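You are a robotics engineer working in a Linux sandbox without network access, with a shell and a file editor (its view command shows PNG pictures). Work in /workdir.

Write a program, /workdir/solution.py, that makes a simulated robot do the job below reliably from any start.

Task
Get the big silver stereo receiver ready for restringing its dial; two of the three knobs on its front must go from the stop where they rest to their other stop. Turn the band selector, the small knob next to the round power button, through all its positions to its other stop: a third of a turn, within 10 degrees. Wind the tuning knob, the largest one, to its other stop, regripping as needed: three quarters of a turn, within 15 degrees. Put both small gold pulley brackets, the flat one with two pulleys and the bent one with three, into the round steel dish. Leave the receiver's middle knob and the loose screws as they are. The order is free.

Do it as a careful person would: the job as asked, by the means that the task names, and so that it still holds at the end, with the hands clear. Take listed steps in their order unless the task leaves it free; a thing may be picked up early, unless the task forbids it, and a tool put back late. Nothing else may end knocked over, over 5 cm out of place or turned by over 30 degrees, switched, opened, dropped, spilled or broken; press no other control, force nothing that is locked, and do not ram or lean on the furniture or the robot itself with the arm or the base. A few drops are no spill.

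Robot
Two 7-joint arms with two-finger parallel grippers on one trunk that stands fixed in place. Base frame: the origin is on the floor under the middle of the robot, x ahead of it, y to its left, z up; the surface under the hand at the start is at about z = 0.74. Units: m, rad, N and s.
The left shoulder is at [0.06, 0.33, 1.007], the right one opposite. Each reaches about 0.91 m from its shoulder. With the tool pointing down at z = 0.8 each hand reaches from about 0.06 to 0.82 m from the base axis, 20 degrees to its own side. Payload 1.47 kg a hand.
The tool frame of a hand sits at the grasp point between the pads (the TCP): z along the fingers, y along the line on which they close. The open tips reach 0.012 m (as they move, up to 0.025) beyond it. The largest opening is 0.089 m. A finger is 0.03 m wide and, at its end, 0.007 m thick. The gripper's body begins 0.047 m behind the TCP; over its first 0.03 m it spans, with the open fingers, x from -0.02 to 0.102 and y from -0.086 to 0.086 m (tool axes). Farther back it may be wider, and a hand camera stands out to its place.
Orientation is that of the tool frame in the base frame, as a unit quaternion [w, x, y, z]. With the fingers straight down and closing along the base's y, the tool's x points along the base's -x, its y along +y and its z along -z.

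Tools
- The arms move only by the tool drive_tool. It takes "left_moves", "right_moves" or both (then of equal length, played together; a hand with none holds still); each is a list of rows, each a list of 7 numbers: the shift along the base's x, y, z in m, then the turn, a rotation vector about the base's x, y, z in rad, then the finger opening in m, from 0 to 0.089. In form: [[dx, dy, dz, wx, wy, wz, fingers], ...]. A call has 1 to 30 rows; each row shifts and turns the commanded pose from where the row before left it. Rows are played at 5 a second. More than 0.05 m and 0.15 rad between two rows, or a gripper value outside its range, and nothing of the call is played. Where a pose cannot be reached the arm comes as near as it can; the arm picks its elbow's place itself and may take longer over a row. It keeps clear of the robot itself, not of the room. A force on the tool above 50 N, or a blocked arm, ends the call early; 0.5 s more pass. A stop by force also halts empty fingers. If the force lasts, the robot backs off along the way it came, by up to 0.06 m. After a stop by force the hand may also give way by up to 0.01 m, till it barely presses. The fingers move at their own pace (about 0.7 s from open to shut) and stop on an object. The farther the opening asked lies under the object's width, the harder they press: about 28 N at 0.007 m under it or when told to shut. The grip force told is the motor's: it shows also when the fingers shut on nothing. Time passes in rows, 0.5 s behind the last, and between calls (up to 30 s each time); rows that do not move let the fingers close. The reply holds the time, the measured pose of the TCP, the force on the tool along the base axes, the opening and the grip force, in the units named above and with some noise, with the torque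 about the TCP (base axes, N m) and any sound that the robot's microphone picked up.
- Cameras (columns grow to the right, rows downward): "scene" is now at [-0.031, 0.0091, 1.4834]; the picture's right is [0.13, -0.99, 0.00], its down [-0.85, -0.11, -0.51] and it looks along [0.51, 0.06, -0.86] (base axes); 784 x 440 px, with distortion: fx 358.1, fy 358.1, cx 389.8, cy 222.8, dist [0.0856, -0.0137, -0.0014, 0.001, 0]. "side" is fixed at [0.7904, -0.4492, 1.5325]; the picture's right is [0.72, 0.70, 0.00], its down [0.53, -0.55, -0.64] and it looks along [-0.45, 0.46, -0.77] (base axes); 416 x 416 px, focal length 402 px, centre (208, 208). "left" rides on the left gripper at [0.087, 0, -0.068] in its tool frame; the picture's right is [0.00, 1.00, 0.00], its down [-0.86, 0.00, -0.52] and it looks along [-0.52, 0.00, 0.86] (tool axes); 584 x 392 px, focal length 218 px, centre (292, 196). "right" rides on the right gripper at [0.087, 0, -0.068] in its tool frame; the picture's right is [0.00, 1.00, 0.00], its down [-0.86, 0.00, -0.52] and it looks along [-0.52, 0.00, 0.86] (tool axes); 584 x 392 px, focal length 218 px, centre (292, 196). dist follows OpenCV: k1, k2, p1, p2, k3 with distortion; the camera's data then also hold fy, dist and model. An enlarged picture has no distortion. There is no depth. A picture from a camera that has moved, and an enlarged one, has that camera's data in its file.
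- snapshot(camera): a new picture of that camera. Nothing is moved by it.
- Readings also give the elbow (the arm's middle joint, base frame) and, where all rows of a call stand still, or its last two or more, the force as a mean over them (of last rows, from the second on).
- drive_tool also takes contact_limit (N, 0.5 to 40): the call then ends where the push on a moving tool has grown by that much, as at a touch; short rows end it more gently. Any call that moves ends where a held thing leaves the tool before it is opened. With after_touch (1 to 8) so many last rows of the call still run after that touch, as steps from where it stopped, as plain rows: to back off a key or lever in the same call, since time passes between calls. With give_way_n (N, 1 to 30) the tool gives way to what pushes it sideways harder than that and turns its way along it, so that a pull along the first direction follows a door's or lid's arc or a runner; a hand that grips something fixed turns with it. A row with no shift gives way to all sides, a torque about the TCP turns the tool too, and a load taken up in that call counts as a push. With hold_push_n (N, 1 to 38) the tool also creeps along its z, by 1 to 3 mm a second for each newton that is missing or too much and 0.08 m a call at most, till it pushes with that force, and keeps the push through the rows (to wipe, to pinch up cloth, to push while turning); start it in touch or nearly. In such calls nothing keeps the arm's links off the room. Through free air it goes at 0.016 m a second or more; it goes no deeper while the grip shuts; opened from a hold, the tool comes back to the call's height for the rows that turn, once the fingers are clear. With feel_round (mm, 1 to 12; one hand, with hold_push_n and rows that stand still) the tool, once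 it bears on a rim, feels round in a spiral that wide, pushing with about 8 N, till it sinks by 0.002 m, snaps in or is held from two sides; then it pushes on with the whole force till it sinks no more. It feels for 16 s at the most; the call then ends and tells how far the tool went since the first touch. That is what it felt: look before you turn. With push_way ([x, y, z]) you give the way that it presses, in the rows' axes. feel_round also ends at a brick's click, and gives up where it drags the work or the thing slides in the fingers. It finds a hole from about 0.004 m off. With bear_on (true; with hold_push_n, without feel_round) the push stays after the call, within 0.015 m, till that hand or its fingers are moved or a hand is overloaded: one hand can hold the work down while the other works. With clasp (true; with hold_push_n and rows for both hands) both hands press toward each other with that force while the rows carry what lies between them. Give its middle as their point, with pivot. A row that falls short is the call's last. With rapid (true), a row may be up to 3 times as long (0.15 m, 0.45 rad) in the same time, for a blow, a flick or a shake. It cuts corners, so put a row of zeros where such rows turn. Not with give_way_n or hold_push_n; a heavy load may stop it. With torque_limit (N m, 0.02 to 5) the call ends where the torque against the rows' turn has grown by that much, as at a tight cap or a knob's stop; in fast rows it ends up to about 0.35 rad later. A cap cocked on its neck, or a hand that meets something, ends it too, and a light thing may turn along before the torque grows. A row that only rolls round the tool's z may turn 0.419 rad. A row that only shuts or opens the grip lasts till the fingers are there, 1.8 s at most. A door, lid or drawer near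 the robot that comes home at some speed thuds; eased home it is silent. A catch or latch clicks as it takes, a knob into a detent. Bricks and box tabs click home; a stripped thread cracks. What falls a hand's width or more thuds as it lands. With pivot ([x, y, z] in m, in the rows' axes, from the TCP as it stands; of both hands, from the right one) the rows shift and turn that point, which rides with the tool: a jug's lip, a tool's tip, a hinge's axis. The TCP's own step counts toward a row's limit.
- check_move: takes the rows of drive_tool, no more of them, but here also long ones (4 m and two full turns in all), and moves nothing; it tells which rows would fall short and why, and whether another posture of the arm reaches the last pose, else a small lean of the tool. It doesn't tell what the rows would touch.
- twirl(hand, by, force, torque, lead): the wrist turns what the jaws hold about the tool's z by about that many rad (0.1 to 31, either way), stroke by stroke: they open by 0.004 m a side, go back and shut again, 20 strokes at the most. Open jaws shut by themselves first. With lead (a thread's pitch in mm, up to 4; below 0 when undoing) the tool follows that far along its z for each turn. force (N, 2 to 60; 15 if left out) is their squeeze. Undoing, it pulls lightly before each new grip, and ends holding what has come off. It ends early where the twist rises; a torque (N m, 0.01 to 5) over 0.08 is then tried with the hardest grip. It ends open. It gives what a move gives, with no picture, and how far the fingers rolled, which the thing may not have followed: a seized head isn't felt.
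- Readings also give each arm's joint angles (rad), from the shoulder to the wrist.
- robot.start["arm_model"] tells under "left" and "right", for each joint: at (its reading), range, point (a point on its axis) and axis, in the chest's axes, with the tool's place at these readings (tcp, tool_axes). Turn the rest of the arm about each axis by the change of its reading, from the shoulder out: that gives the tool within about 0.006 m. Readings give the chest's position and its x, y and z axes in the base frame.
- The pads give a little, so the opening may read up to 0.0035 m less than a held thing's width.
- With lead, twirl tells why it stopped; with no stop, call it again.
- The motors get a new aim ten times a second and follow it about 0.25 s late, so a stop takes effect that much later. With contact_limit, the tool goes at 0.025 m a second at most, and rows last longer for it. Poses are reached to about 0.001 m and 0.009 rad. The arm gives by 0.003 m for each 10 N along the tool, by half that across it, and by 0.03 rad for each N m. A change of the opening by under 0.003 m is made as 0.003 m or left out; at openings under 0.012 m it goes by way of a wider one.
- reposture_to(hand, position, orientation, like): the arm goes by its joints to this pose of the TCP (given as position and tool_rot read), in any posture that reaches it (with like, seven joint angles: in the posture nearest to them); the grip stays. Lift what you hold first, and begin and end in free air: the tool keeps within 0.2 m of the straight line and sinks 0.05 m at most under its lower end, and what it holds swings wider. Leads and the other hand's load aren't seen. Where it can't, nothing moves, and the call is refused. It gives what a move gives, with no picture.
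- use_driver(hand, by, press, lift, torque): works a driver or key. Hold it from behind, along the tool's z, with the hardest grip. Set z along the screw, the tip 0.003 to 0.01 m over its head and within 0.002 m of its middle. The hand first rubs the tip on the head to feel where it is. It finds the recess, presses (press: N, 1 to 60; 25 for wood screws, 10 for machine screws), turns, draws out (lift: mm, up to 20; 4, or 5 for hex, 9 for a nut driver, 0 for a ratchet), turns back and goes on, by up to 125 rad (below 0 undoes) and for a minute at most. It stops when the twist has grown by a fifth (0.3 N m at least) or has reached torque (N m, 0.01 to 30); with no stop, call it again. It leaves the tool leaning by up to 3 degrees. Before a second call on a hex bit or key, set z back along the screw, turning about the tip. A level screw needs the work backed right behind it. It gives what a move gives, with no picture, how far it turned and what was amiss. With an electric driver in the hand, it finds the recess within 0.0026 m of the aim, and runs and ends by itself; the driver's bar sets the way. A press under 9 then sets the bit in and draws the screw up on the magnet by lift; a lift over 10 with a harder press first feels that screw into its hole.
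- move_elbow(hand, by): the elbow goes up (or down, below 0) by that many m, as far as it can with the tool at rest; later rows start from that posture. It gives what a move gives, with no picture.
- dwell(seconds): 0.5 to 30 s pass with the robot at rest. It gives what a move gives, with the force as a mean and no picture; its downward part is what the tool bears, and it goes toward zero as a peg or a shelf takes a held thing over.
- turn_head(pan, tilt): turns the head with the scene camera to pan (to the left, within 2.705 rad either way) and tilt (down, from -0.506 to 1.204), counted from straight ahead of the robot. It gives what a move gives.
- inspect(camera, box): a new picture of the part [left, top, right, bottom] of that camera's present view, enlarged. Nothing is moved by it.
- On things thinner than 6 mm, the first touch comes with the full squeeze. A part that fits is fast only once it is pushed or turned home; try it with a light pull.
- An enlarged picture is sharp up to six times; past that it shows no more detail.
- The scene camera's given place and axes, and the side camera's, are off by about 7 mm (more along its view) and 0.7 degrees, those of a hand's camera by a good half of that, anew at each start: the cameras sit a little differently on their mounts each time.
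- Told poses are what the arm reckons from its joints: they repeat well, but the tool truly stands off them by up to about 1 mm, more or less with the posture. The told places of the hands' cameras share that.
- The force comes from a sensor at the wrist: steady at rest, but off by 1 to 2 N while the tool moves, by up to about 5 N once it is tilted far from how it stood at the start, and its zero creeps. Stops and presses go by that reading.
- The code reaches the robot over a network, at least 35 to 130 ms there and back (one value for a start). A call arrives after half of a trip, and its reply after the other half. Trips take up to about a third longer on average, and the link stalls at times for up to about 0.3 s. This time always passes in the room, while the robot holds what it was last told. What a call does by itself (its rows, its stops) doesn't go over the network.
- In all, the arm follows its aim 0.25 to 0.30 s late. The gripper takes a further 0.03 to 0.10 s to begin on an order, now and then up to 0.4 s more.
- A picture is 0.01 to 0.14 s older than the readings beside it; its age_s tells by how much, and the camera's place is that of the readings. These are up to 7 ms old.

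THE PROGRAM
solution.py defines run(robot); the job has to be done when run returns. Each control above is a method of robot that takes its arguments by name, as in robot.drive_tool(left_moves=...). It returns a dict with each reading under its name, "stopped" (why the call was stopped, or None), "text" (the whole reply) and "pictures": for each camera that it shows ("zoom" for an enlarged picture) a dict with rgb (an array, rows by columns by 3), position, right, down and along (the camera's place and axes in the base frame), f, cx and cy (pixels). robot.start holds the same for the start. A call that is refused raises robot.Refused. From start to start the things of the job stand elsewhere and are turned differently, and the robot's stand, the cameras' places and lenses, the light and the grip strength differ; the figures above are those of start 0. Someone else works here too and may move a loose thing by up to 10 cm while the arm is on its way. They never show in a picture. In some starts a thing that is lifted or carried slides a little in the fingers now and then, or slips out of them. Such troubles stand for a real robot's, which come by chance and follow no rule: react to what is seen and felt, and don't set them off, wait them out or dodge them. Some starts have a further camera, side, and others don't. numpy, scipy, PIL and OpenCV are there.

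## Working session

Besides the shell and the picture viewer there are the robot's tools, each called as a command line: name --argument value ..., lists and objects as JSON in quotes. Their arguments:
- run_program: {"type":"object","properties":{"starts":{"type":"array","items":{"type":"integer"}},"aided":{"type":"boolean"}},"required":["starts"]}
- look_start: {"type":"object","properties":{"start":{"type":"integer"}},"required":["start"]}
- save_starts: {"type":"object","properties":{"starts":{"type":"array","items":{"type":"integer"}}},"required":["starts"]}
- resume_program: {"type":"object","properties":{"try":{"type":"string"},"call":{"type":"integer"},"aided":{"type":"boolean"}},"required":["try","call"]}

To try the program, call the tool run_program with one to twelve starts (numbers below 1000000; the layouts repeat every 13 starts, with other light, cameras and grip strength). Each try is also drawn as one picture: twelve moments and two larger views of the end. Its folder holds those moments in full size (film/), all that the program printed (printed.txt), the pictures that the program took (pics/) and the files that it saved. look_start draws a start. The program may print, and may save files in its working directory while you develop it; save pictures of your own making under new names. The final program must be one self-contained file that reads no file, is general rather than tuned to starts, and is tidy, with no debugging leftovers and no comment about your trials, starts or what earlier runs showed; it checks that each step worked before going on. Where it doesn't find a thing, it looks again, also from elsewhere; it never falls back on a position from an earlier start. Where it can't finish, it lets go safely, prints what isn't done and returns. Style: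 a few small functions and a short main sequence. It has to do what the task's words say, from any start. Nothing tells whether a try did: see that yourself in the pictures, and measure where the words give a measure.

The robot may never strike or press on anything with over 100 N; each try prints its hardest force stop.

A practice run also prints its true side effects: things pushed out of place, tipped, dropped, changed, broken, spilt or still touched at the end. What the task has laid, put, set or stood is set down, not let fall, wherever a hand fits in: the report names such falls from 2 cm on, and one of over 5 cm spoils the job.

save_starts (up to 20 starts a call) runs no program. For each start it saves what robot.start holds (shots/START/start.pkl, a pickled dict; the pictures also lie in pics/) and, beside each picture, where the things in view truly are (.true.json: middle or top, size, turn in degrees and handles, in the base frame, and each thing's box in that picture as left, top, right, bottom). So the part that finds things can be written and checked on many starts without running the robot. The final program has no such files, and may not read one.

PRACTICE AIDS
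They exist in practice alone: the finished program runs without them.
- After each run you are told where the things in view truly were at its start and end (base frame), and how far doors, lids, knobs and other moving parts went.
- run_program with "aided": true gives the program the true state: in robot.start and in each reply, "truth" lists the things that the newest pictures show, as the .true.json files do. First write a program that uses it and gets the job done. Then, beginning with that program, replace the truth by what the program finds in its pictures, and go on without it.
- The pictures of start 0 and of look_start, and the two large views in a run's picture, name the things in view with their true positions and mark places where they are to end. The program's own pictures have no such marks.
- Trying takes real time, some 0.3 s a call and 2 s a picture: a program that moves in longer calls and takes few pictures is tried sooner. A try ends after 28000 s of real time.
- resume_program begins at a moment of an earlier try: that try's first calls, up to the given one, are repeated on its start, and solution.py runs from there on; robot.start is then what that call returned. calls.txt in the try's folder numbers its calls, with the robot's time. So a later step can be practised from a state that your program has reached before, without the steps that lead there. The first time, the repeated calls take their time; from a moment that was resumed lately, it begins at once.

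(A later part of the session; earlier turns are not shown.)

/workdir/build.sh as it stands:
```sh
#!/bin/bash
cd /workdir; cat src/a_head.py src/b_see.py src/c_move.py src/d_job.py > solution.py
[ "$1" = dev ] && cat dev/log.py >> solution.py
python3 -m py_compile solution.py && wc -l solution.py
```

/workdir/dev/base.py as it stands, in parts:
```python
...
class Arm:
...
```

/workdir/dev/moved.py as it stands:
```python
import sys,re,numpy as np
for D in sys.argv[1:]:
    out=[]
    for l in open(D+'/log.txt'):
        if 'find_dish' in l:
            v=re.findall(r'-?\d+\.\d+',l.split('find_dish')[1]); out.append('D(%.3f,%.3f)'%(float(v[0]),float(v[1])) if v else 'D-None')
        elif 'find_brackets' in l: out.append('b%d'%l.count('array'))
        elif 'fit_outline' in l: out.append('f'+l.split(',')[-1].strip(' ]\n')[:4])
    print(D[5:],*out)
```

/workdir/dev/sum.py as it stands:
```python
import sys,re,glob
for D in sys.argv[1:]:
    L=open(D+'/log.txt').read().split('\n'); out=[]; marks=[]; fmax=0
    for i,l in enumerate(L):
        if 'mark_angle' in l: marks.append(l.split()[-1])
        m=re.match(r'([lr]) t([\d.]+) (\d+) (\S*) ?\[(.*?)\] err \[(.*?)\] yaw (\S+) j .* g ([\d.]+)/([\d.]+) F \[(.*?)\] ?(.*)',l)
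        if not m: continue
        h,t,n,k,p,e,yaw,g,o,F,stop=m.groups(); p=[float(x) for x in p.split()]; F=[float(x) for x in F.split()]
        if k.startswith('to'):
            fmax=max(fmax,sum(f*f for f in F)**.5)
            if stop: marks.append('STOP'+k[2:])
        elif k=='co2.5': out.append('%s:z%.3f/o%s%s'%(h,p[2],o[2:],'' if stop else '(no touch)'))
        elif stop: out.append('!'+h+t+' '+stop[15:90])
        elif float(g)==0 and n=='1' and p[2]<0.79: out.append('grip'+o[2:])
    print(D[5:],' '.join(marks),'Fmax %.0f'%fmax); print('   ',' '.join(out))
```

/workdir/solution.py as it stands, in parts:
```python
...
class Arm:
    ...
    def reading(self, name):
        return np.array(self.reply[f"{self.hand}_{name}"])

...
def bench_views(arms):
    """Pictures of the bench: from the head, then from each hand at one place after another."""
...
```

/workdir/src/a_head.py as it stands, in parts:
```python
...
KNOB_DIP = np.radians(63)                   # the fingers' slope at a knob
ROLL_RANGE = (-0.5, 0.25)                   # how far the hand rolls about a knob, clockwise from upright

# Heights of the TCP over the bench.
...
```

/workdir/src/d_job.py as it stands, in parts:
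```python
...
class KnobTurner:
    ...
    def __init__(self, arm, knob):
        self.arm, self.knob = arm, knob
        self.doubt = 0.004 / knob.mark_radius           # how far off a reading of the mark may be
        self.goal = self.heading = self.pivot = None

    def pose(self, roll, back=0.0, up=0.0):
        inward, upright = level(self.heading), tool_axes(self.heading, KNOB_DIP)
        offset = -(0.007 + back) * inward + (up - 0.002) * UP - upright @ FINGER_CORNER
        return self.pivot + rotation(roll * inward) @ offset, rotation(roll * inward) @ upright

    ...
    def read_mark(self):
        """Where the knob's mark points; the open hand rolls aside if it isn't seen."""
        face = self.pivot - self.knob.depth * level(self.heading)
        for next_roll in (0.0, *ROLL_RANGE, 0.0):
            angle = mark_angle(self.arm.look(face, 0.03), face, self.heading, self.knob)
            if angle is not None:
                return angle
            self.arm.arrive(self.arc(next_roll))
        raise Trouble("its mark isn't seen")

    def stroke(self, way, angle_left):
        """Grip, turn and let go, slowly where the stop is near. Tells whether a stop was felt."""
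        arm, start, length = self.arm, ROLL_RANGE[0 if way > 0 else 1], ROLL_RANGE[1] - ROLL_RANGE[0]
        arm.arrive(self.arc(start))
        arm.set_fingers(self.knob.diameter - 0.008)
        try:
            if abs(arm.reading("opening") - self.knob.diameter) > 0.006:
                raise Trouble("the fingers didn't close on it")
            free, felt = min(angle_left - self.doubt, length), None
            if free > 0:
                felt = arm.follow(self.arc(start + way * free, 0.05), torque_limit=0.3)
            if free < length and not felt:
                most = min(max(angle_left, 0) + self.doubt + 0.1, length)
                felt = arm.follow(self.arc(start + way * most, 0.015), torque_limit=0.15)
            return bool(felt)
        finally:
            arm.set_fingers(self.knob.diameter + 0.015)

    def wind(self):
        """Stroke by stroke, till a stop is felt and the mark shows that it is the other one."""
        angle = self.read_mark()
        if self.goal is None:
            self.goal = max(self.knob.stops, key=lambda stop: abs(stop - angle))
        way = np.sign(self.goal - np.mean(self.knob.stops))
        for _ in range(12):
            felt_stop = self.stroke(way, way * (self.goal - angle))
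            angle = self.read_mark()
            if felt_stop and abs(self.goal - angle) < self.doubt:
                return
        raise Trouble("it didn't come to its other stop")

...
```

```bash
cd /workdir; python3 dev/sum.py runs/011*; python3 dev/moved.py runs/011*; grep -n "0.66[0-9]* *0.0[0-9]* *0.9" runs/011_start10[1-4]/log.txt | cut -c1-230; sed -n 1,60p runs/011_start102/log.txt | cut -c1-200
```

```text
011_start101 -133.1 -88.7 -46.2 STOP0.15 -12.5 -133.6 -89.4 -46.4 -3.4 36.6 78.5 121.1 STOP0.15 132.9 Fmax 7
    l:z0.765/o0285 grip0133 l:z0.779/o0104 r:z0.764/o0392 grip0278 r:z0.780/o0274
011_start102 -136.6 -88.4 -42.9 STOP0.15 -8.7 -137.5 -91.9 -46.2 -3.3 38.8 78.6 120.5 STOP0.15 133.8 Fmax 11
    l:z0.765/o0272 grip0172 l:z0.779/o0172 r:z0.764/o0388 grip0276 r:z0.779/o0276
011_start103 -133.3 -86.4 -40.5 STOP0.15 -9.7 -134.3 -88.0 -43.6 -1.7 39.4 79.1 121.3 STOP0.15 129.5 Fmax 5
    l:z0.765/o0277 grip0168 l:z0.779/o0168 r:z0.764/o0395 grip0277 r:z0.779/o0272
011_start104 -131.2 -83.2 -37.5 STOP0.15 -9.6 -135.1 -90.2 -46.5 -5.0 37.5 79.3 120.3 STOP0.15 135.4 Fmax 7
    r:z0.783/o0389 r:z0.784/o0389 r:z0.773/o0389 r:z0.784/o0389 r:z0.764/o0389 grip0151 r:z0.779/o0149 l:z0.764/o0289 grip0173 l:z0.779/o0167
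011_start105 -132.1 -89.4 -49.1 -15.5 STOP0.15 -16.8 -133.5 -91.3 -48.6 -6.5 36.1 80.6 123.7 STOP0.15 134.3 Fmax 6
    r:z0.765/o0275 grip0163 r:z0.792/o0092 r:z0.764/o0393 grip0275 r:z0.780/o0275
011_start106 -134.9 -90.0 -44.2 STOP0.15 -10.4 -134.2 -88.8 -43.5 -1.8 39.4 78.6 119.5 STOP0.15 132.1 Fmax 8
    r:z0.765/o0288 grip0097 r:z0.779/o0094 r:z0.764/o0396 grip0277 r:z0.781/o0266
011_start101 f0.97 f1.0 f1.0 f0.94 D(0.341,0.046) b2 b1 b1 D(0.348,0.050) D(0.348,0.050) D(0.351,0.050) b1 D(0.341,0.046) b2 f1.0 b1 b1 b1 D(0.351,0.048) D(0.353,0.050) D(0.353,0.050) b2
011_start102 f1.0 f1.0 f1.0 f0.97 f1.0 f1.0 f0.91 D(0.350,0.003) b2 b1 b1 D(0.359,0.741) D(0.357,0.002) D(0.360,0.004) b1 D(0.350,0.003) b2 f1.0 b1 b1 D(0.357,0.004) D(0.359,0.004) D(0.357,0.004) b2
011_start103 f1.0 f1.0 f1.0 f0.99 D(0.329,-0.050) b2 b1 b1 D(0.337,-0.046) D(0.337,-0.046) D(0.337,-0.046) b1 D(0.329,-0.050) b2 f1.0 b1 b1 D(0.337,-0.048) D(0.337,-0.048) D(0.335,-0.046) b2
011_start104 f1.0 f1.0 f1.0 f1.0 f1.0 f1.0 f0.88 D(0.328,-0.131) b1 f1.0 b1 b1 b1 D(0.320,-0.138) D(0.320,-0.138) D(0.325,-0.138) b1 D(0.328,-0.131) b1 b1 b1 b1 b1 b1 D(0.322,-0.137) D(0.319,-0.140) D(0.325,-0.138) b2
011_start105 f1.0 f1.0 f1.0 f0.88 D(0.287,0.740) b2 f0.85 b1 b1 D(0.293,-0.006) D(0.293,-0.006) D(0.294,-0.003) b1 D(0.287,0.740) b1 b1 b1 D(0.293,-0.006) D(0.291,-0.006) D(0.294,-0.004) b2
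011_start106 f1.0 f1.0 f1.0 f1.0 D(0.365,0.120) b2 f1.0 b2 b1 D(0.363,0.123) D(0.366,0.121) b1 D(0.365,0.120) b1 b1 b1 D(0.365,0.123) D(0.366,0.121) b2
runs/011_start101/log.txt:34:l t61.5 6  [0.6647 0.0678 0.9165] err [ 1.1  0.3 -0.5] yaw 0.38 j -0.8 0.9 -1.8 g 0.045/0.0451 F [0.7 0.4 0.5] 
runs/011_start101/log.txt:35:l t62.5 1  [0.6639 0.0681 0.9162] err [ 0.3  0.6 -0.8] yaw 0.38 j -0.8 0.9 -1.8 g 0.062/0.0625 F [0.  0.5 0.2] 
runs/011_start102/log.txt:95:l t171.0 17  [0.6659 0.0684 0.9181] err [ 0.8 -0.8  0.7] yaw 0.40 j -0.8 0.9 -1.8 g 0.089/0.0888 F [ 0.1 -0.6  0.8] 
runs/011_start102/log.txt:96:l t172.2 1  [0.6655 0.0684 0.9177] err [ 0.4 -0.8  0.3] yaw 0.40 j -0.8 0.9 -1.8 g 0.062/0.0620 F [0.2 0.  0.1] 
runs/011_start103/log.txt:34:l t69.1 6  [0.6634 0.0689 0.9152] err [-0.   0.8 -0.8] yaw 0.39 j -0.8 0.9 -1.8 g 0.045/0.0451 F [-0.4  0.  -0.9] 
runs/011_start103/log.txt:35:l t70.2 1  [0.6634 0.0692 0.9153] err [-0.   1.1 -0.7] yaw 0.39 j -0.8 0.9 -1.8 g 0.062/0.0624 F [-0.5  0.1 -1. ] 
runs/011_start104/log.txt:116:l t215.8 12  [0.6637 0.0672 0.9157] err [-0.2 -0.2 -1. ] yaw 0.39 j -0.6 0.8 -1.9 g 0.089/0.0888 F [ 0.3 -0.4 -0.3] 
runs/011_start104/log.txt:117:l t216.9 1  [0.6637 0.0676 0.9157] err [-0.2  0.2 -1. ] yaw 0.38 j -0.6 0.8 -1.9 g 0.062/0.0621 F [ 0.3 -0.3 -0.2] 
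  [1] find_window (array([0.656 , 0.192 , 0.8523]), 0.3665)
l t7.9 1  [0.28   0.4803 1.0201] err [ 0.3 -0.1  0.3] yaw 1.20 j -0.1 1.4 -2.4 g 0.089/0.0888 F [-0.1  0.2  0.2] 
l t10.6 7  [0.2795 0.2491 0.9398] err [-0.5 -0.9 -0.2] yaw 0.25 j 0.1 1.2 -2.6 g 0.089/0.0888 F [0.2 0.1 0. ] 
  [1] fit_outline [array([ 0.0017,  0.0015, -0.0014]), 1.0]
l t13.4 9  [0.5583 0.154  0.9848] err [-0.  -0.5  0.3] yaw 0.37 j -0.6 0.7 -1.9 g 0.089/0.0888 F [-0.3 -0.3 -0.3] 
  [1] fit_outline [array([0.668 , 0.1961, 0.8528, 0.391 ]), 1.0]
l t15.0 4  [0.6408 0.1681 0.9396] err [ 0.1 -0.4  0.1] yaw 0.80 j -0.8 1.0 -1.5 g 0.089/0.0888 F [-0.3 -0.1  0.2] 
  [1] fit_outline [array([0.6665, 0.1963, 0.8532, 0.3811]), 1.0]
l t17.0 6  [0.627  0.1924 0.9406] err [-0.8 -0.7  0.6] yaw 0.08 j -0.6 0.4 -2.3 g 0.089/0.0888 F [-0.2 -0.6 -0.2] 
  [1] fit_outline [array([0.667 , 0.1961, 0.8531, 0.3885]), 0.9722]
l t18.4 3  [0.5969 0.2304 0.9031] err [-0.5 -0.4 -0.3] yaw 0.40 j -0.7 0.5 -1.9 g 0.089/0.0888 F [-0.3  0.   0. ] 
l t19.6 1  [0.5969 0.23   0.9037] err [-0.5 -0.8  0.3] yaw 0.40 j -0.7 0.5 -1.9 g 0.045/0.0452 F [-0.2 -0.5 -0.3] 
l t21.6 7  [0.5972 0.2296 0.8031] err [-0.2 -1.2 -0.3] yaw 0.40 j -1.2 0.4 -1.6 g 0.045/0.0452 F [-0.1 -0.5  0.4] 
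l t23.3 6 co5 [0.6154 0.2383 0.803 ] err [-0.5 -0.1 -0.4] yaw 0.40 j -1.1 0.4 -1.6 g 0.045/0.0452 F [-0.2 -0.7 -0.2] 
  [2] mark_angle -136.6
l t25.2 6  [0.6128 0.2432 0.8026] err [-0.8 -0.7  0.8] yaw 0.39 j -2.3 -0.0 -0.5 g 0.045/0.0452 F [-0.6 -0.8 -0.1] 
l t26.2 1  [0.6129 0.243  0.8021] err [-0.7 -0.9  0.3] yaw 0.39 j -2.3 -0.0 -0.5 g 0.022/0.0291 F [-0.1 -3.   0. ] 
l t29.9 16 to0.3 [0.6169 0.2342 0.8037] err [-0.2 -1.3  0.7] yaw 0.39 j -1.0 0.7 -1.7 g 0.022/0.0291 F [ 3.9 -4.4 -0.8] 
l t31.8 1  [0.6168 0.2343 0.8035] err [-0.3 -1.2  0.5] yaw 0.39 j -1.0 0.7 -1.7 g 0.045/0.0452 F [-0.1 -0.2 -0.3] 
  [3] mark_angle -88.4
l t34.2 8  [0.6132 0.244  0.8022] err [-0.4  0.1  0.4] yaw 0.39 j -1.1 -0.5 -1.4 g 0.045/0.0452 F [-0.7 -1.2 -0.3] 
l t35.7 1  [0.6135 0.2431 0.8026] err [-0.1 -0.8  0.8] yaw 0.39 j -1.1 -0.5 -1.4 g 0.022/0.0296 F [-0.9 -3.5  2.1] 
l t39.5 16 to0.3 [0.6168 0.234  0.8038] err [-0.3 -1.5  0.8] yaw 0.39 j -1.0 0.7 -1.7 g 0.022/0.0296 F [ 3.4 -4.   1.4] 
l t41.3 1  [0.6166 0.2341 0.8036] err [-0.5 -1.4  0.6] yaw 0.39 j -1.0 0.7 -1.7 g 0.045/0.0452 F [-0.2 -0.1 -0.3] 
  [4] mark_angle -42.9
l t43.8 8  [0.6133 0.245  0.8021] err [-0.3  1.1  0.3] yaw 0.39 j -2.3 -0.0 -0.5 g 0.045/0.0452 F [-0.4 -1.4 -0.1] 
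l t45.5 1  [0.6135 0.2432 0.8023] err [-0.1 -0.7  0.5] yaw 0.39 j -2.3 -0.0 -0.5 g 0.022/0.0296 F [-0.9 -3.7  2.4] 
l t46.7 3 to0.3 [0.6141 0.2423 0.8033] err [-0.  -0.5  0.9] yaw 0.39 j -2.0 -0.1 -0.7 g 0.022/0.0296 F [-0.2 -3.3  2. ] 
l t54.8 43 to0.15 [0.6166 0.2356 0.8046] err [-0.5  0.1  1.6] yaw 0.40 j -2.3 -0.8 0.1 g 0.022/0.0296 F [ 0.  -2.  -0.8] stopped in row 5 (left hand): the torque grew by the amount asked; the commande
l t55.7 1  [0.6166 0.2357 0.8046] err [0.  0.1 0. ] yaw 0.40 j -2.3 -0.8 0.1 g 0.045/0.0452 F [-0.1  0.  -0.2] 
  [5] mark_angle -8.7
l t57.0 3  [0.5981 0.2286 0.8044] err [ 0.   0.6 -0.2] yaw 0.40 j -2.3 -0.7 0.1 g 0.045/0.0452 F [ 0.  -0.3  0.2] 
l t58.8 5  [0.5881 0.2274 0.9039] err [-0.1  0.4  0.5] yaw 0.39 j -2.4 -0.8 0.1 g 0.045/0.0452 F [ 0.1 -0.4 -0.1] 
l t60.7 6  [0.651  0.0944 0.9149] err [-12.7  25.6  -2.5] yaw 0.39 j -2.2 -1.4 0.6 g 0.045/0.0452 F [-0.2 -0.6  0.1] 
l t61.8 5  [0.65   0.0953 0.9282] err [ -1.    0.9 -41.8] yaw 0.39 j -2.0 -1.4 0.6 g 0.045/0.0452 F [-0.3 -0.5  0. ] 
  [6] find_window (array([0.656 , 0.192 , 0.8523]), 0.3665)
l t72.3 13  [0.5587 0.153  0.9844] err [ 0.4 -1.5 -0.1] yaw 0.37 j -0.6 0.7 -1.9 g 0.045/0.0452 F [ 0.1 -0.7  0.3] 
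  [6] fit_outline [array([0.6684, 0.1963, 0.8532, 0.3922]), 1.0]
l t73.9 4  [0.6413 0.1673 0.9416] err [ 0.2 -1.3  1.6] yaw 0.79 j -0.8 1.0 -1.5 g 0.045/0.0452 F [-0.5 -0.2  0.9] 
l t74.7 1  [0.6412 0.169  0.9391] err [ 0.1  0.4 -0.9] yaw 0.79 j -0.8 1.0 -1.5 g 0.045/0.0452 F [ 0.3 -0.2 -0.4] 
  [6] fit_outline [array([0.6663, 0.1959, 0.8535, 0.3782]), 1.0]
l t76.6 6  [0.6267 0.1922 0.939 ] err [-0.9 -0.7 -1.3] yaw 0.08 j -0.7 0.4 -2.3 g 0.045/0.0452 F [-0.4 -1.5 -0.1] 
  [6] fit_outline [array([0.6676, 0.1964, 0.8531, 0.3954]), 0.9167]
l t78.0 3  [0.6268 0.1923 0.9682] err [-0.8 -0.6 -1.8] yaw 0.08 j -0.5 0.5 -2.4 g 0.045/0.0452 F [-0.5 -0.6 -0.2] 
  [7] find_dish [0.35   0.003  0.7408]
  [8] find_brackets [(array([ 0.516 , -0.2392,  0.7408]), 2.0899, 0.054, 0.0307), (array([0.48  , 0.036 , 0.7408]), 1.6248, 0.0488, 0.0182)]
l t86.1 15  [0.48   0.0358 0.9422] err [-0.  -0.2  1.4] yaw -0.01 j -0.1 1.1 -2.5 g 0.045/0.0452 F [-0.4 -1.   1. ] 
  [9] find_brackets [(array([0.4933, 0.0378, 0.7408]), 1.6421, 0.0506, 0.0145)]
l t90.2 17  [0.4936 0.0377 0.9421] err [ 0.3 -0.1  1.3] yaw -4.64 j -0.0 1.1 -0.9 g 0.045/0.0452 F [0.1 0.  0.2] 
l t91.8 5  [0.4925 0.0373 0.8321] err [-0.8 -0.5  1.3] yaw -4.64 j -0.1 0.8 -0.8 g 0.045/0.0452 F [-0.1  0.1  0.3] 
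  [10] find_brackets [(array([0.4922, 0.0359, 0.7408]), 1.7344, 0.0575, 0.0165)]
l t93.1 1  [0.4935 0.0374 0.8318] err [ 0.2 -0.4  1. ] yaw -4.64 j -0.1 0.8 -0.8 g 0.027/0.0272 F [-0.3  0.   0.2] 
l t94.3 3  [0.4922 0.0359 0.8003] err [ 0.  -0.   1.5] yaw -4.55 j -0.1 0.7 -0.7 g 0.027/0.0272 F [0.2 0.  0.1] 
l t98.8 20 co2.5 [0.492  0.0353 0.765 ] err [-0.2 -0.6  5.2] yaw -4.55 j -0.1 0.6 -0.7 g 0.027/0.0272 F [-0.3  0.5  0.6] stopped in row 20 (left hand): the force on the tool changed by as much as was 
l t99.8 1  [0.4921 0.0353 0.7652] err [0.1 0.  0.2] yaw -4.55 j -0.1 0.6 -0.7 g 0.000/0.0172 F [0.1 0.1 0.9] 
l t101.5 6  [0.4918 0.0359 0.8209] err [-0.2  0.6  0.1] yaw -4.55 j -0.1 0.8 -0.7 g 0.000/0.0172 F [0.1 0.3 0.2] 
l t104.9 14  [0.3539 0.025  0.821 ] err [-1.4  0.7  0.2] yaw -3.39 j -0.0 0.6 0.6 g 0.000/0.0172 F [ 0.  -0.3 -0.1] 
  [11] find_dish [0.359  0.     0.7408]
l t105.8 1  [0.3638 0.0222 0.821 ] err [-0.5  0.9  0.2] yaw -3.39 j -0.0 0.7 0.6 g 0.000/0.0172 F [-0.1  0.   0. ] 
  [12] find_dish [0.3575 0.0015 0.7408]
```

```bash
cd /workdir; cat > dev/j6.py <<'E'
import sys,re
for D in sys.argv[1:]:
    out=[];L=open(D+'/log.txt').read().split('\n')
    for l in L:
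        m=re.match(r'l t([\d.]+) (\d+) (\S*) ?\[(.*?)\] err \[(.*?)\] yaw (\S+) j (\S+) (\S+) (\S+) g ([\d.]+)/([\d.]+) F \[(.*?)\]',l)
        if not m: continue
        t,n,k,p,e,yaw,j5,j6,j7,g,o,F=m.groups()
        if g in('0.022','0.039') and float(p.split()[0])>0.6: out.append('%s(%s,%s)'%('' if k else '|'+g[3:],j5,j6))
    print(D[5:],L[0].split('[')[2][:16],''.join(out)[:230])
E
python3 dev/j6.py runs/009* runs/010* runs/011*; cat dev/kin.py; python3 -c "
import pickle;s=pickle.load(open('shots/0/start.pkl','rb'));import pprint;print([(j['range']) for j in s['arm_model']['left']['joints']] if 'joints' in s['arm_model']['left'] else s['arm_model']['left'])"
```

```text
009_start0 0.68  , 0.204 ,  |22(-1.1,-0.4)(-1.0,1.1)|22(-1.1,-0.4)(-1.0,0.5)(-1.0,1.1)|22(-1.2,-0.5)(-1.2,-0.5)|39(-1.3,0.1)(-1.0,1.4)|39(-1.3,0.1)(-1.0,1.4)|39(-1.3,0.0)(-1.0,1.4)|39(-1.3,0.0)(-0.9,1.4)|39(-1.2,0.0)(-1.0,0.7)(-0.9,1.0)
009_start14 0.644 , 0.138 ,  |22(-2.1,-0.0)(-1.0,1.1)|22(-1.1,-0.5)(-1.0,0.7)(-1.0,1.1)|22(-2.2,-0.0)(-2.2,-0.0)|39(-1.2,0.1)(-0.9,1.6)|39(-1.2,0.1)(-0.9,1.6)|39(-1.2,0.1)(-0.9,1.6)|39(-1.3,0.2)(-1.0,1.6)|39(-1.3,0.2)(-1.0,0.8)(-1.0,1.1)
009_start2 0.668 , 0.246 ,  |22(-1.1,-0.3)(-1.1,1.0)|22(-1.1,-0.3)(-1.1,0.6)(-1.1,1.0)|22(-1.2,-0.4)(-1.3,-0.3)|39(-1.6,0.2)(-1.1,1.4)|39(-1.5,0.2)(-1.1,1.4)|39(-1.5,0.2)(-1.1,1.4)|39(-1.5,0.1)(-1.1,1.4)|39(-1.5,0.1)(-1.1,0.8)(-1.1,1.1)
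009_start4 0.662 , 0.24  ,  |22(-1.1,-0.3)(-1.1,1.0)|22(-1.1,-0.4)(-1.1,0.5)(-1.1,1.0)|22(-1.3,-0.4)(-1.2,-0.4)|39(-1.5,0.2)(-1.1,1.4)|39(-1.5,0.1)(-1.1,1.4)|39(-1.5,0.1)(-1.1,1.4)|39(-1.5,0.1)(-1.1,1.4)|39(-1.5,0.1)(-1.1,0.7)(-1.1,1.0)
010_start3 0.656 , 0.144 ,  |22(-2.2,-0.0)(-1.0,1.1)|22(-2.2,-0.0)(-2.3,-0.9)(-2.4,-1.4)|22(-1.1,-0.5)(-1.2,-0.4)|39(-1.2,0.1)(-0.9,1.6)|39(-1.2,0.1)(-0.9,1.6)|39(-1.3,0.1)(-0.9,1.6)|39(-1.3,0.1)(-0.9,1.6)|39(-1.2,0.2)(-1.0,0.9)(-0.9,1.2)
010_start5 0.662 , 0.138 ,  |22(-2.2,-0.0)(-1.0,1.1)|22(-1.1,-0.5)(-0.9,0.5)(-0.9,1.1)|22(-1.1,-0.5)(-1.1,-0.5)|39(-1.1,0.1)(-0.8,1.6)|39(-1.1,0.1)(-0.8,1.6)|39(-1.3,0.1)(-0.9,1.6)|39(-1.3,0.1)(-0.9,1.6)|39(-1.2,0.1)(-0.9,0.8)(-0.9,1.1)
010_start6 0.728 , 0.204 ,  |22(-1.0,-0.2)(-1.0,1.1)|22(-1.0,-0.2)(-1.0,0.5)(-1.0,1.1)|22(-1.0,-0.2)(-1.0,-0.2)|39(-1.1,0.2)(-0.9,1.5)|39(-1.1,0.2)(-0.9,1.5)|39(-1.2,0.2)(-1.0,1.5)|39(-1.3,0.1)(-1.0,1.5)|39(-1.3,0.1)(-1.0,1.1)(-1.0,1.3)
010_start7 0.698 , 0.138 ,  |22(-1.2,-0.2)(-1.0,1.2)|22(-1.3,-0.2)(-1.1,0.7)(-1.1,1.2)|22(-1.4,-0.2)(-1.4,-0.1)|39(-1.2,0.3)(-0.9,1.4)|39(-1.1,0.2)(-0.9,1.4)|39(-1.0,0.2)(-0.8,1.4)|39(-1.0,0.2)(-0.9,1.4)|39(-1.0,0.2)(-0.5,1.4)|39(-0.6,0.1)(-0.6,0.8)(-0.6,1.1
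010_start8 0.662 , 0.192 ,  |22(-1.1,-0.4)(-1.0,1.1)|22(-1.2,-0.5)(-1.0,0.5)(-1.0,1.0)|22(-1.1,-0.4)(-1.1,-0.4)|39(-1.4,0.1)(-1.0,1.4)|39(-1.3,0.0)(-1.0,1.4)|39(-1.3,0.0)(-1.0,1.4)|39(-1.3,0.0)(-1.0,1.4)|39(-1.3,0.1)(-1.0,0.8)(-1.0,1.0)
010_start9 0.668 , 0.198 ,  |22(-2.1,-0.0)(-1.1,1.1)|22(-2.2,-0.0)(-1.0,0.6)(-1.0,1.0)|22(-1.1,-0.4)(-1.1,-0.4)|39(-1.3,0.1)(-1.0,1.4)|39(-1.3,0.1)(-1.0,1.4)|39(-1.4,0.1)(-1.0,1.4)|39(-1.4,0.1)(-1.0,1.4)|39(-1.4,0.1)(-1.0,0.8)(-1.0,1.2)
011_start101 0.662 , 0.192 ,  |22(-2.2,-0.0)(-1.0,0.7)|22(-1.1,-0.5)(-1.1,0.7)|22(-2.2,-0.0)(-1.4,-0.1)(-1.1,0.5)|39(-1.3,-0.0)(-0.9,1.1)|39(-1.2,-0.0)(-0.9,1.1)|39(-1.2,-0.0)(-0.9,1.1)|39(-1.2,-0.0)(-0.9,1.1)|39(-1.2,-0.0)(-0.9,1.1)|39(-1.2,-0.0)(-0.9,1.1)|39
011_start102 0.656 , 0.192 ,  |22(-2.3,-0.0)(-1.0,0.7)|22(-1.1,-0.5)(-1.0,0.7)|22(-2.3,-0.0)(-2.0,-0.1)(-2.3,-0.8)|39(-1.2,-0.0)(-0.9,1.1)|39(-1.2,-0.0)(-0.9,1.1)|39(-1.2,-0.0)(-0.9,1.0)|39(-1.2,-0.0)(-0.9,1.1)|39(-1.2,-0.0)(-0.9,1.0)|39(-1.2,-0.0)(-0.9,1.1)(-
011_start103 0.65  , 0.192 ,  |22(-2.2,-0.0)(-1.0,0.7)|22(-1.1,-0.5)(-1.1,0.7)|22(-2.2,-0.0)(-2.0,-0.1)(-1.1,0.5)|39(-1.4,0.0)(-1.0,1.1)|39(-1.3,0.0)(-1.0,1.1)|39(-1.3,0.0)(-0.9,1.1)|39(-1.3,0.0)(-0.9,1.1)|39(-1.3,0.0)(-0.9,1.1)|39(-1.3,-0.0)(-0.9,1.1)(-0.9,1.
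011_start104 0.668 , 0.204 ,  |22(-2.3,-0.0)(-1.0,0.7)|22(-1.1,-0.6)(-2.3,-0.9)|22(-1.1,-0.5)(-1.1,-0.5)(-2.3,-0.8)|39(-0.9,-0.1)(-0.8,1.0)|39(-0.9,-0.1)(-0.8,1.0)|39(-1.0,-0.1)(-0.8,1.0)|39(-1.0,-0.1)(-0.8,1.0)|39(-1.1,-0.1)(-0.8,1.0)|39(-1.1,-0.1)(-0.9,1.0)(
011_start105 0.662 , 0.15  ,  |22(-2.2,0.0)(-1.0,0.8)|22(-2.3,-0.0)(-0.9,0.8)|22(-1.0,-0.5)(-1.1,0.0)(-0.9,0.7)|22(-1.1,-0.5)(-1.1,-0.5)|39(-1.1,0.0)(-0.8,1.1)|39(-1.1,0.0)(-0.8,1.1)|39(-1.1,0.0)(-0.8,1.1)|39(-1.1,0.0)(-0.8,1.1)|39(-1.1,0.0)(-0.8,1.1)|39(-1.1,
011_start106 0.668 , 0.246 ,  |22(-1.2,-0.5)(-1.1,0.7)|22(-2.1,-0.0)(-1.1,0.7)|22(-1.2,-0.5)(-1.4,-0.2)(-1.1,0.5)|39(-1.3,-0.0)(-1.0,1.0)|39(-1.3,-0.1)(-1.0,1.0)|39(-1.3,-0.1)(-1.0,1.0)|39(-1.3,-0.1)(-1.0,1.0)|39(-1.3,-0.0)(-1.0,1.0)|39(-1.3,-0.1)(-1.0,1.0)(-1
import sys; sys.path.insert(0,'/workdir/dev')
from base import *
st=pickle.load(open('/workdir/shots/0/start.pkl','rb'))
def fk(hand,q):
    m=st['arm_model'][hand]; R=np.eye(3); t=np.zeros(3); pts=[];ax=[]
    for i in range(7):
        p=np.array(m['point'][i]); a=unit(m['axis'][i])
        pts.append(R@p+t); ax.append(R@a)
        Ri=rot(a*(q[i]-m['at'][i])); t=t+R@(p-Ri@p); R=R@Ri
    off=np.array([0,0,1.007])
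    return R@np.array(m['tcp'])+t+off, R@np.array(m['tool_axes']).T, np.array(pts)+off, np.array(ax)
def track(hand,q,p,R):
    q=np.array(q,float)
    for k in range(400):
        p0,R0,pts,ax=fk(hand,q)
        e=np.r_[p-p0,Rot.from_matrix(R@R0.T).as_rotvec()*0.2]
        if np.linalg.norm(e)<1e-4: break
        e*=min(1,0.01/np.linalg.norm(e))
        J=np.vstack([np.cross(ax,p0-pts).T,ax.T*0.2])
        q+=J.T@np.linalg.solve(J@J.T+1e-6*np.eye(6),e)
    return q,np.linalg.svd(J)[1][-1] if k else 0,pts
def under(heading,dip):
    return tool_frame(heading,dip)@np.diag([-1,-1,1.])
if __name__=='__main__':
    hd=0.384; a=np.array([np.cos(hd),np.sin(hd),0])
    for hand in('left','right'):
      for dip in (55,65):
        for c in ([0.638,0.296,0.79],[0.753,0.033,0.804]):
            q=st['arm_model'][hand]['at']; R0=under(hd,np.radians(dip))
            q,_,_=track(hand,q,np.array(c),R0)
            for th in(-0.52,0.52):
                q2,s,pts=track(hand,q,np.array(c),rot(a*th)@R0)
                print(hand,dip,c,th,np.round(q2,2),round(s,3),'wrist z',pts[4][2].round(3))
{'at': [0.62937, -0.44506, -0.27733, 2.14902, -0.11764, 1.42314, -2.74505], 'range': [[-3.05433, 3.05433], [-2.02458, 2.05949], [-3.05433, 3.05433], [-0.05236, 3.15905], [-3.05433, 3.05433], [-1.65806, 3.10669], [-3.05433, 3.05433]], 'point': [[0.06, 0.33, 0.0], [0.06, 0.33, 0.0], [-0.042, 0.4043, 0.2644], [0.0033, 0.3891, 0.2862], [0.3299, 0.2627, 0.3121], [0.3299, 0.2627, 0.3121], [0.4001, 0.2333, 0.2152]], 'axis': [[0.0, 0.0, -1.0], [0.5887, 0.8084, 0.0], [0.3481, -0.2535, -0.9026], [0.3664, 0.923, -0.1179], [-0.9128, 0.3811, 0.1466], [0.385, 0.9229, -0.0018], [0.0001, 0.0019, 1.0]], 'slides': [False, False, False, False, False, False, False], 'tcp': [0.4, 0.233, 0.0654], 'tool_axes': [[-1.0, -0.0012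, 0.0001], [-0.0012, 1.0, -0.0019], [-0.0001, -0.0019, -1.0]]}
```

```bash
cd /workdir; grep -n "find_brackets\|find_dish" runs/011_start104/log.txt | cut -c1-200; grep -n "find_brackets\|find_dish" runs/011_start101/log.txt | cut -c1-200;  grep -h "ROLL_RANGE =\|KNOB_DIP =" runs/010_start3/*.py; ls runs/010_start3 | head -50 | tr '\n' ' '
```

```text
45:  [7] find_dish [ 0.3275 -0.1305  0.7401]
46:  [8] find_brackets [(array([ 0.4852, -0.2851,  0.7401]), 2.8387, 0.0598, 0.0275)]
51:  [9] find_brackets [(array([ 0.4825, -0.2979,  0.7401]), 2.8431, 0.0575, 0.0273)]
54:  [10] find_brackets [(array([ 0.4836, -0.2974,  0.7401]), 2.8843, 0.0635, 0.0284)]
58:  [11] find_brackets [(array([ 0.4817, -0.2965,  0.7401]), 2.9546, 0.0554, 0.0279)]
77:  [12] find_dish [ 0.32   -0.138   0.7401]
79:  [13] find_dish [ 0.32   -0.138   0.7401]
85:  [14] find_dish [ 0.3245 -0.138   0.7401]
86:  [15] find_brackets [(array([ 0.3452, -0.158 ,  0.7541]), 3.0394, 0.061, 0.0279)]
88:  [16] find_dish [ 0.3275 -0.1305  0.7401]
89:  [17] find_brackets [(array([ 0.3651, -0.1481,  0.7401]), 0.588, 0.0339, 0.0256)]
90:  [18] find_brackets [(array([ 0.356 , -0.1543,  0.7401]), 2.9534, 0.0578, 0.0255)]
91:  [19] find_brackets [(array([ 0.3543, -0.1513,  0.7401]), 2.9617, 0.0586, 0.0267)]
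93:  [20] find_brackets [(array([0.4959, 0.0932, 0.7401]), 1.249, 0.049, 0.0213)]
96:  [21] find_brackets [(array([0.5014, 0.0887, 0.7401]), 1.3258, 0.0497, 0.0162)]
99:  [22] find_brackets [(array([0.5022, 0.0876, 0.7401]), 1.4162, 0.0531, 0.0177)]
106:  [23] find_dish [ 0.3215 -0.1365  0.7401]
108:  [24] find_dish [ 0.3185 -0.1395  0.7401]
114:  [25] find_dish [ 0.3245 -0.138   0.7401]
115:  [26] find_brackets [(array([ 0.3451, -0.1583,  0.7541]), 2.9956, 0.0596, 0.03), (array([ 0.3068, -0.1228,  0.7541]), 0.9076, 0.0525, 0.016)]
79:  [14] find_dish [0.341  0.0465 0.7404]
80:  [15] find_brackets [(array([ 0.5404, -0.2128,  0.7404]), 1.4853, 0.0548, 0.0315), (array([0.4841, 0.0358, 0.7404]), 1.4743, 0.0443, 0.0166)]
82:  [16] find_brackets [(array([0.4936, 0.0383, 0.7404]), 1.5708, 0.049, 0.015)]
85:  [17] find_brackets [(array([0.4946, 0.0387, 0.7404]), 1.673, 0.0532, 0.0174)]
92:  [18] find_dish [0.3485 0.0495 0.7404]
94:  [19] find_dish [0.3485 0.0495 0.7404]
100:  [20] find_dish [0.3515 0.0495 0.7404]
101:  [21] find_brackets [(array([0.3453, 0.0708, 0.7544]), 3.0137, 0.0575, 0.0174)]
103:  [22] find_dish [0.341  0.0465 0.7404]
104:  [23] find_brackets [(array([ 0.5404, -0.2127,  0.7404]), 1.4853, 0.0549, 0.0315), (array([0.3366, 0.0697, 0.7404]), 2.6779, 0.0306, 0.0129)]
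109:  [24] find_brackets [(array([ 0.5418, -0.2115,  0.7404]), 1.1802, 0.0534, 0.0283)]
112:  [25] find_brackets [(array([ 0.5351, -0.2105,  0.7404]), 1.2427, 0.0627, 0.0286)]
115:  [26] find_brackets [(array([ 0.5357, -0.2107,  0.7404]), 1.249, 0.0632, 0.0281)]
122:  [27] find_dish [0.3515 0.048  0.7404]
124:  [28] find_dish [0.353  0.0495 0.7404]
130:  [29] find_dish [0.353  0.0495 0.7404]
131:  [30] find_brackets [(array([0.3576, 0.0248, 0.7544]), 0.1651, 0.0601, 0.0278), (array([0.3484, 0.0698, 0.7544]), 2.8966, 0.0521, 0.0158)]
KNOB_DIP = np.radians(64)                   # the fingers' slope at a knob
001_find_window.pkl 002_mark_angle.pkl 003_mark_angle.pkl 004_mark_angle.pkl 005_mark_angle.pkl 006_mark_angle.pkl 007_mark_angle.pkl 008_mark_angle.pkl 009_mark_angle.pkl 010_mark_angle.pkl 011_mark_angle.pkl 012_find_dish.pkl 013_find_brackets.pkl 014_find_brackets.pkl 015_find_brackets.pkl 016_find_dish.pkl 017_find_dish.pkl 018_find_dish.pkl 019_find_brackets.pkl 020_find_dish.pkl 021_find_brackets.pkl 022_find_brackets.pkl 023_find_brackets.pkl 024_find_dish.pkl 025_find_dish.pkl 026_find_dish.pkl 027_find_brackets.pkl calls.txt film film.png log.txt pics printed.txt solution.py 
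```

View /workdir/runs/011_start104/film.png

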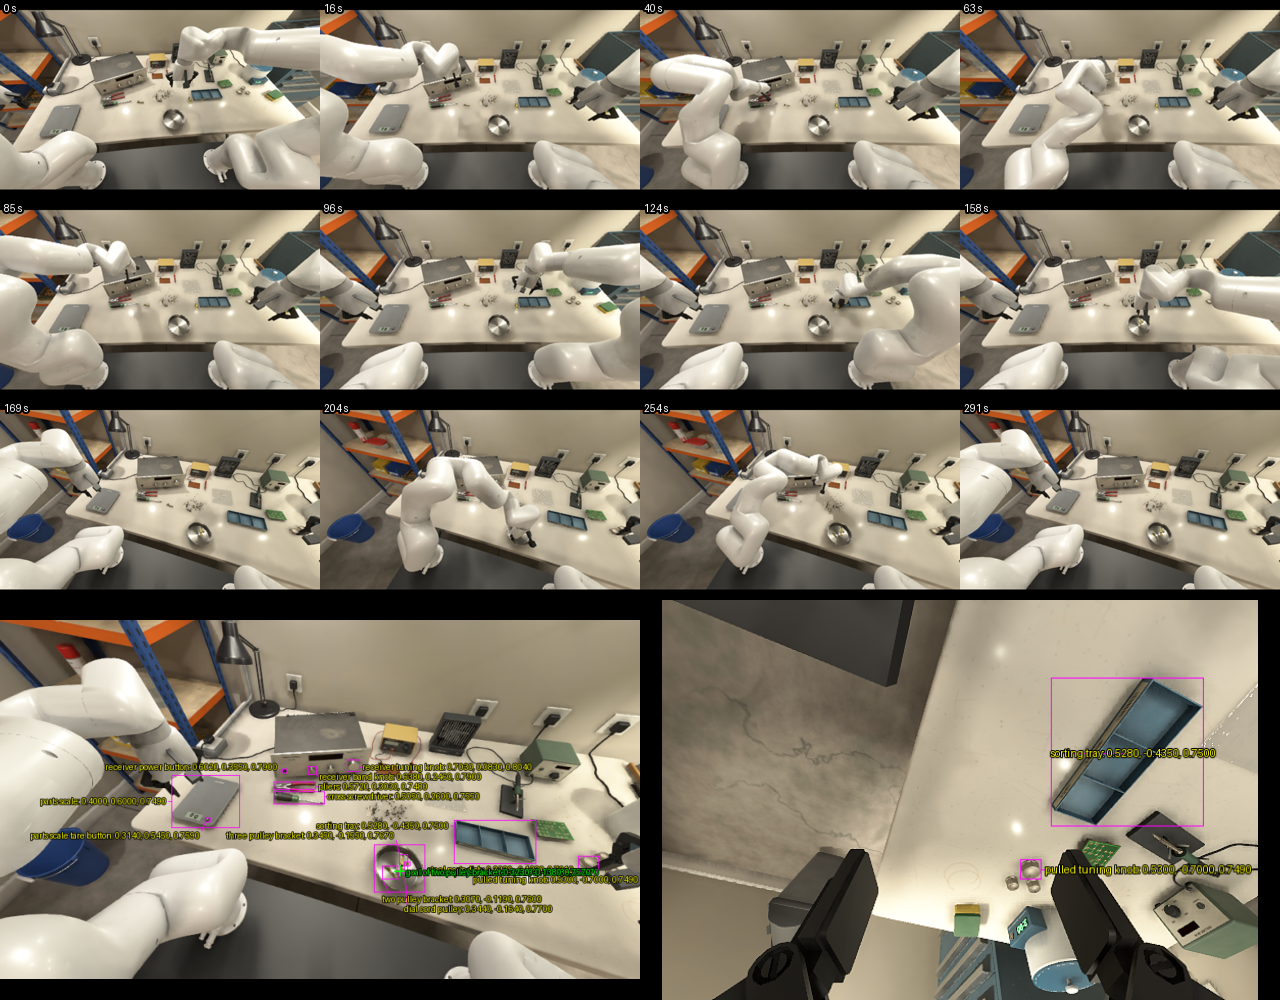

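```bash
cd /workdir; cat dev/t1.py dev/t9.py dev/brk.py; python3 dev/t9.py 2>&1 | tail -20
```

```text
import sys,glob,pickle,time,json,warnings
exec(open('/workdir/src/a_head.py').read()+open('/workdir/src/b_see.py').read())
np.set_printoptions(precision=1,suppress=True,linewidth=200)
sys.path.insert(0,'/workdir'); from mont import mont
def ld(D,pat): return [pickle.load(open(f,'rb')) for f in sorted(glob.glob(f'{D}/*_{pat}.pkl'))]
def undist(p):
    K=np.array([[p['f'],0,p['cx']-.5],[0,p['f'],p['cy']-.5],[0,0,1]]); q=dict(p); q['rgb']=cv2.undistort(p['rgb'],K,np.array(p['dist'],float)); return q
def calib(p):
    R=p['R']; sh,sc=best_shift(p,finger_outline(p['p'],R),grid([0,0,0],(0.01,0.01,0.012),0.001),0.001)
    x,q=fit_outline([p],lambda x:finger_outline(p['p']+x,R),sh,(0.0015,0.001))
    return -R.T@x,sc,q
def fix(p,e): q=dict(p); q['position']=p['position']+p['R']@e; return q
DS=sorted(glob.glob('/workdir/runs/00[45]_*'))
exec(open('/workdir/dev/t1.py').read())
bench=np.array([0.5,0,0.74])
for D in DS:
    T=pickle.load(open(D+'/truth.pk','rb')); eR,scR,qR=calib(ld(D,'fingR')[-1]); C=[np.array(T[n+' pulley bracket']['centre']) for n in('two','three')]
    print(D[14:],end=': ')
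    for tag in('survey','thrhi','twohi','dishhi','dish','dishoff','thr','two','w'):
        for p in ld(D,tag):
            for b in find_brackets(fix(p,eR),bench,0.55,0.0012):
                if min(apart(b.centre,c) for c in C)>0.03 and apart(abs(b.centre),SHOULDER)<0.73: print(tag,'(%.2f,%.2f %.0fx%.0f)'%(*b.centre[:2],b.length*1e3,b.width*1e3),end=' ')
    print()
exec(open('/workdir/dev/t1.py').read())
ims=[]
for f in sys.argv[3:]:
    a=pickle.load(open(f,'rb')); p=a[0]; im=np.ascontiguousarray(p['rgb'][...,::-1])
    if 'brackets' in f:
        for b in find_brackets(*a):
            u,v=level(b.yaw),level(b.yaw+np.pi/2)
            q=project(p,[b.centre+0.009*UP+i*u*b.length/2+j*v*b.width/2 for i,j in((1,1),(1,-1),(-1,-1),(-1,1))])
            cv2.polylines(im,[q.astype(np.int32)],True,(0,0,255),1)
    elif 'dish' in f:
        d=find_dish(*a)
        if d is not None:
            for t in np.arange(0,6.28,0.2): cv2.circle(im,tuple(project(p,d+DISH_HEIGHT*UP+DISH_RADIUS*level(t)).astype(int)),2,(0,0,255),-1)
    cv2.putText(im,f.split('/')[-2][4:]+' '+f.split('/')[-1][:3],(5,20),0,0.7,(255,0,0),2)
    ims.append(cv2.resize(im,(584,392)))
mont(ims,'/workdir/v/a.png',int(sys.argv[1]),float(sys.argv[2]))
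004_start3: 
004_start7: 
005_start10: 
005_start14: 
005_start17: thrhi (0.62,-0.54 58x10) 
005_start22: 
005_start6: 
```

```bash
cd /workdir; python3 - <<'E'
import re
p='src/a_head.py'; s=open(p).read()
s=s.replace("""ROLL_RANGE = (-0.5, 0.25)                   # how far the hand rolls about a knob, clockwise from upright
""","""STROKE = 0.7                                # how far the hand rolls about a knob in one grip
""")
open(p,'w').write(s)
p='src/d_job.py'; s=open(p).read()
s=s.replace("self.goal = self.heading = self.pivot = None","self.goal = self.heading = self.pivot = self.rolls = None")
s=s.replace("for next_roll in (0.0, *ROLL_RANGE, 0.0):","for next_roll in (0.0, *self.rolls, 0.0):")
s=s.replace("""        arm, start, length = self.arm, ROLL_RANGE[0 if way > 0 else 1], ROLL_RANGE[1] - ROLL_RANGE[0]
""","""        arm, start = self.arm, self.rolls[0 if way > 0 else 1]
""")
s=s.replace("self.doubt, length), None","self.doubt, STROKE), None").replace("if free < length and","if free < STROKE and").replace("self.doubt + 0.1, length)","self.doubt + 0.1, STROKE)")
s=s.replace("""        angle = self.read_mark()
        if self.goal is None:""","""        wrist_bend = self.arm.reading("joint angles")[5]        # rolling anticlockwise must leave some of it
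        self.rolls = np.clip(0.07 - 0.6 * wrist_bend, -0.45, -0.1) + np.array([0, STROKE])
        angle = self.read_mark()
        if self.goal is None:""")
s=s.replace("""    def pose(self, roll, back=0.0, up=0.0):
""","""    def pose(self, roll, back=0.0, up=0.0):
        \"\"\"The hand's pose at the knob, rolled clockwise from upright.\"\"\"
""")
open(p,'w').write(s)
E
grep -n "ROLL_RANGE\|length" src/d_job.py
cat > dev/views.py <<'E'

import pickle
def run(robot):
    arms = Arm(robot, "left"), Arm(robot, "right")
    truth = {}
    for t in robot.start['truth']: truth[t['name']] = t
    for k, picture in enumerate(bench_views(arms)):
        pickle.dump(picture, open(f'{k:02d}_view.pkl', 'wb'))
    for cam in ('scene',):
        for t in robot.snapshot(camera=cam)['truth']: truth[t['name']] = t
    pickle.dump(truth, open('truth.pk', 'wb'))
E
./build.sh; cat dev/views.py >> solution.py; python3 -c "
import pickle;T=pickle.load(open('runs/005_start17/truth.pk','rb'));print(T['two pulley bracket'])"; grep -n "truth" dev/e2.py dev/e3.py dev/base.py | head
```

```text
106:    """The bracket outside the dish and within an arm's length that lies nearest to a point; else None."""
764 solution.py
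{'name': 'two pulley bracket', 'centre': [0.501, 0.091, 0.746], 'size': [0.034, 0.056, 0.014], 'yaw': 120.0, 'tilt': 1, 'foot_top_z': [0.739, 0.754]}
dev/e2.py:2:    T={t['name']:t for t in robot.start['truth']}
dev/e2.py:32:            print(tag,'th %.1f'%np.degrees(th),'Ftool',L.R.T@F,'Tax %.3f Ttcp %.3f'%(a@(Tq+np.cross(L.p-O,F)),a@Tq),'err',(L.p-at(th)[0])*1000,'open',L.get('opening'),L.get('finger_force'),[t['now'] for t in L.r.get('truth',[]) if name in t['name']],L.r['stopped'])
dev/e2.py:48:            pic=L.snap(name+'t'); print([t['now'] for t in pic['truth'] if name in t['name']]); u,v=project(pic,O-0.02*a); L.zoom(name+'tz',[u-75,v-50,u+75,v+50])
dev/e3.py:10:    T={t['name']:t for t in robot.start['truth']}; T.update({t['name']:t for t in pic['truth']})
dev/e3.py:50:    pickle.dump(T,open('truth.pk','wb'))
dev/base.py:40:        pic=dict(r['pictures'][cam]); pic['p']=s.p; pic['R']=s.R; pic['opening']=s.get('opening'); pic['truth']=r.get('truth')
```

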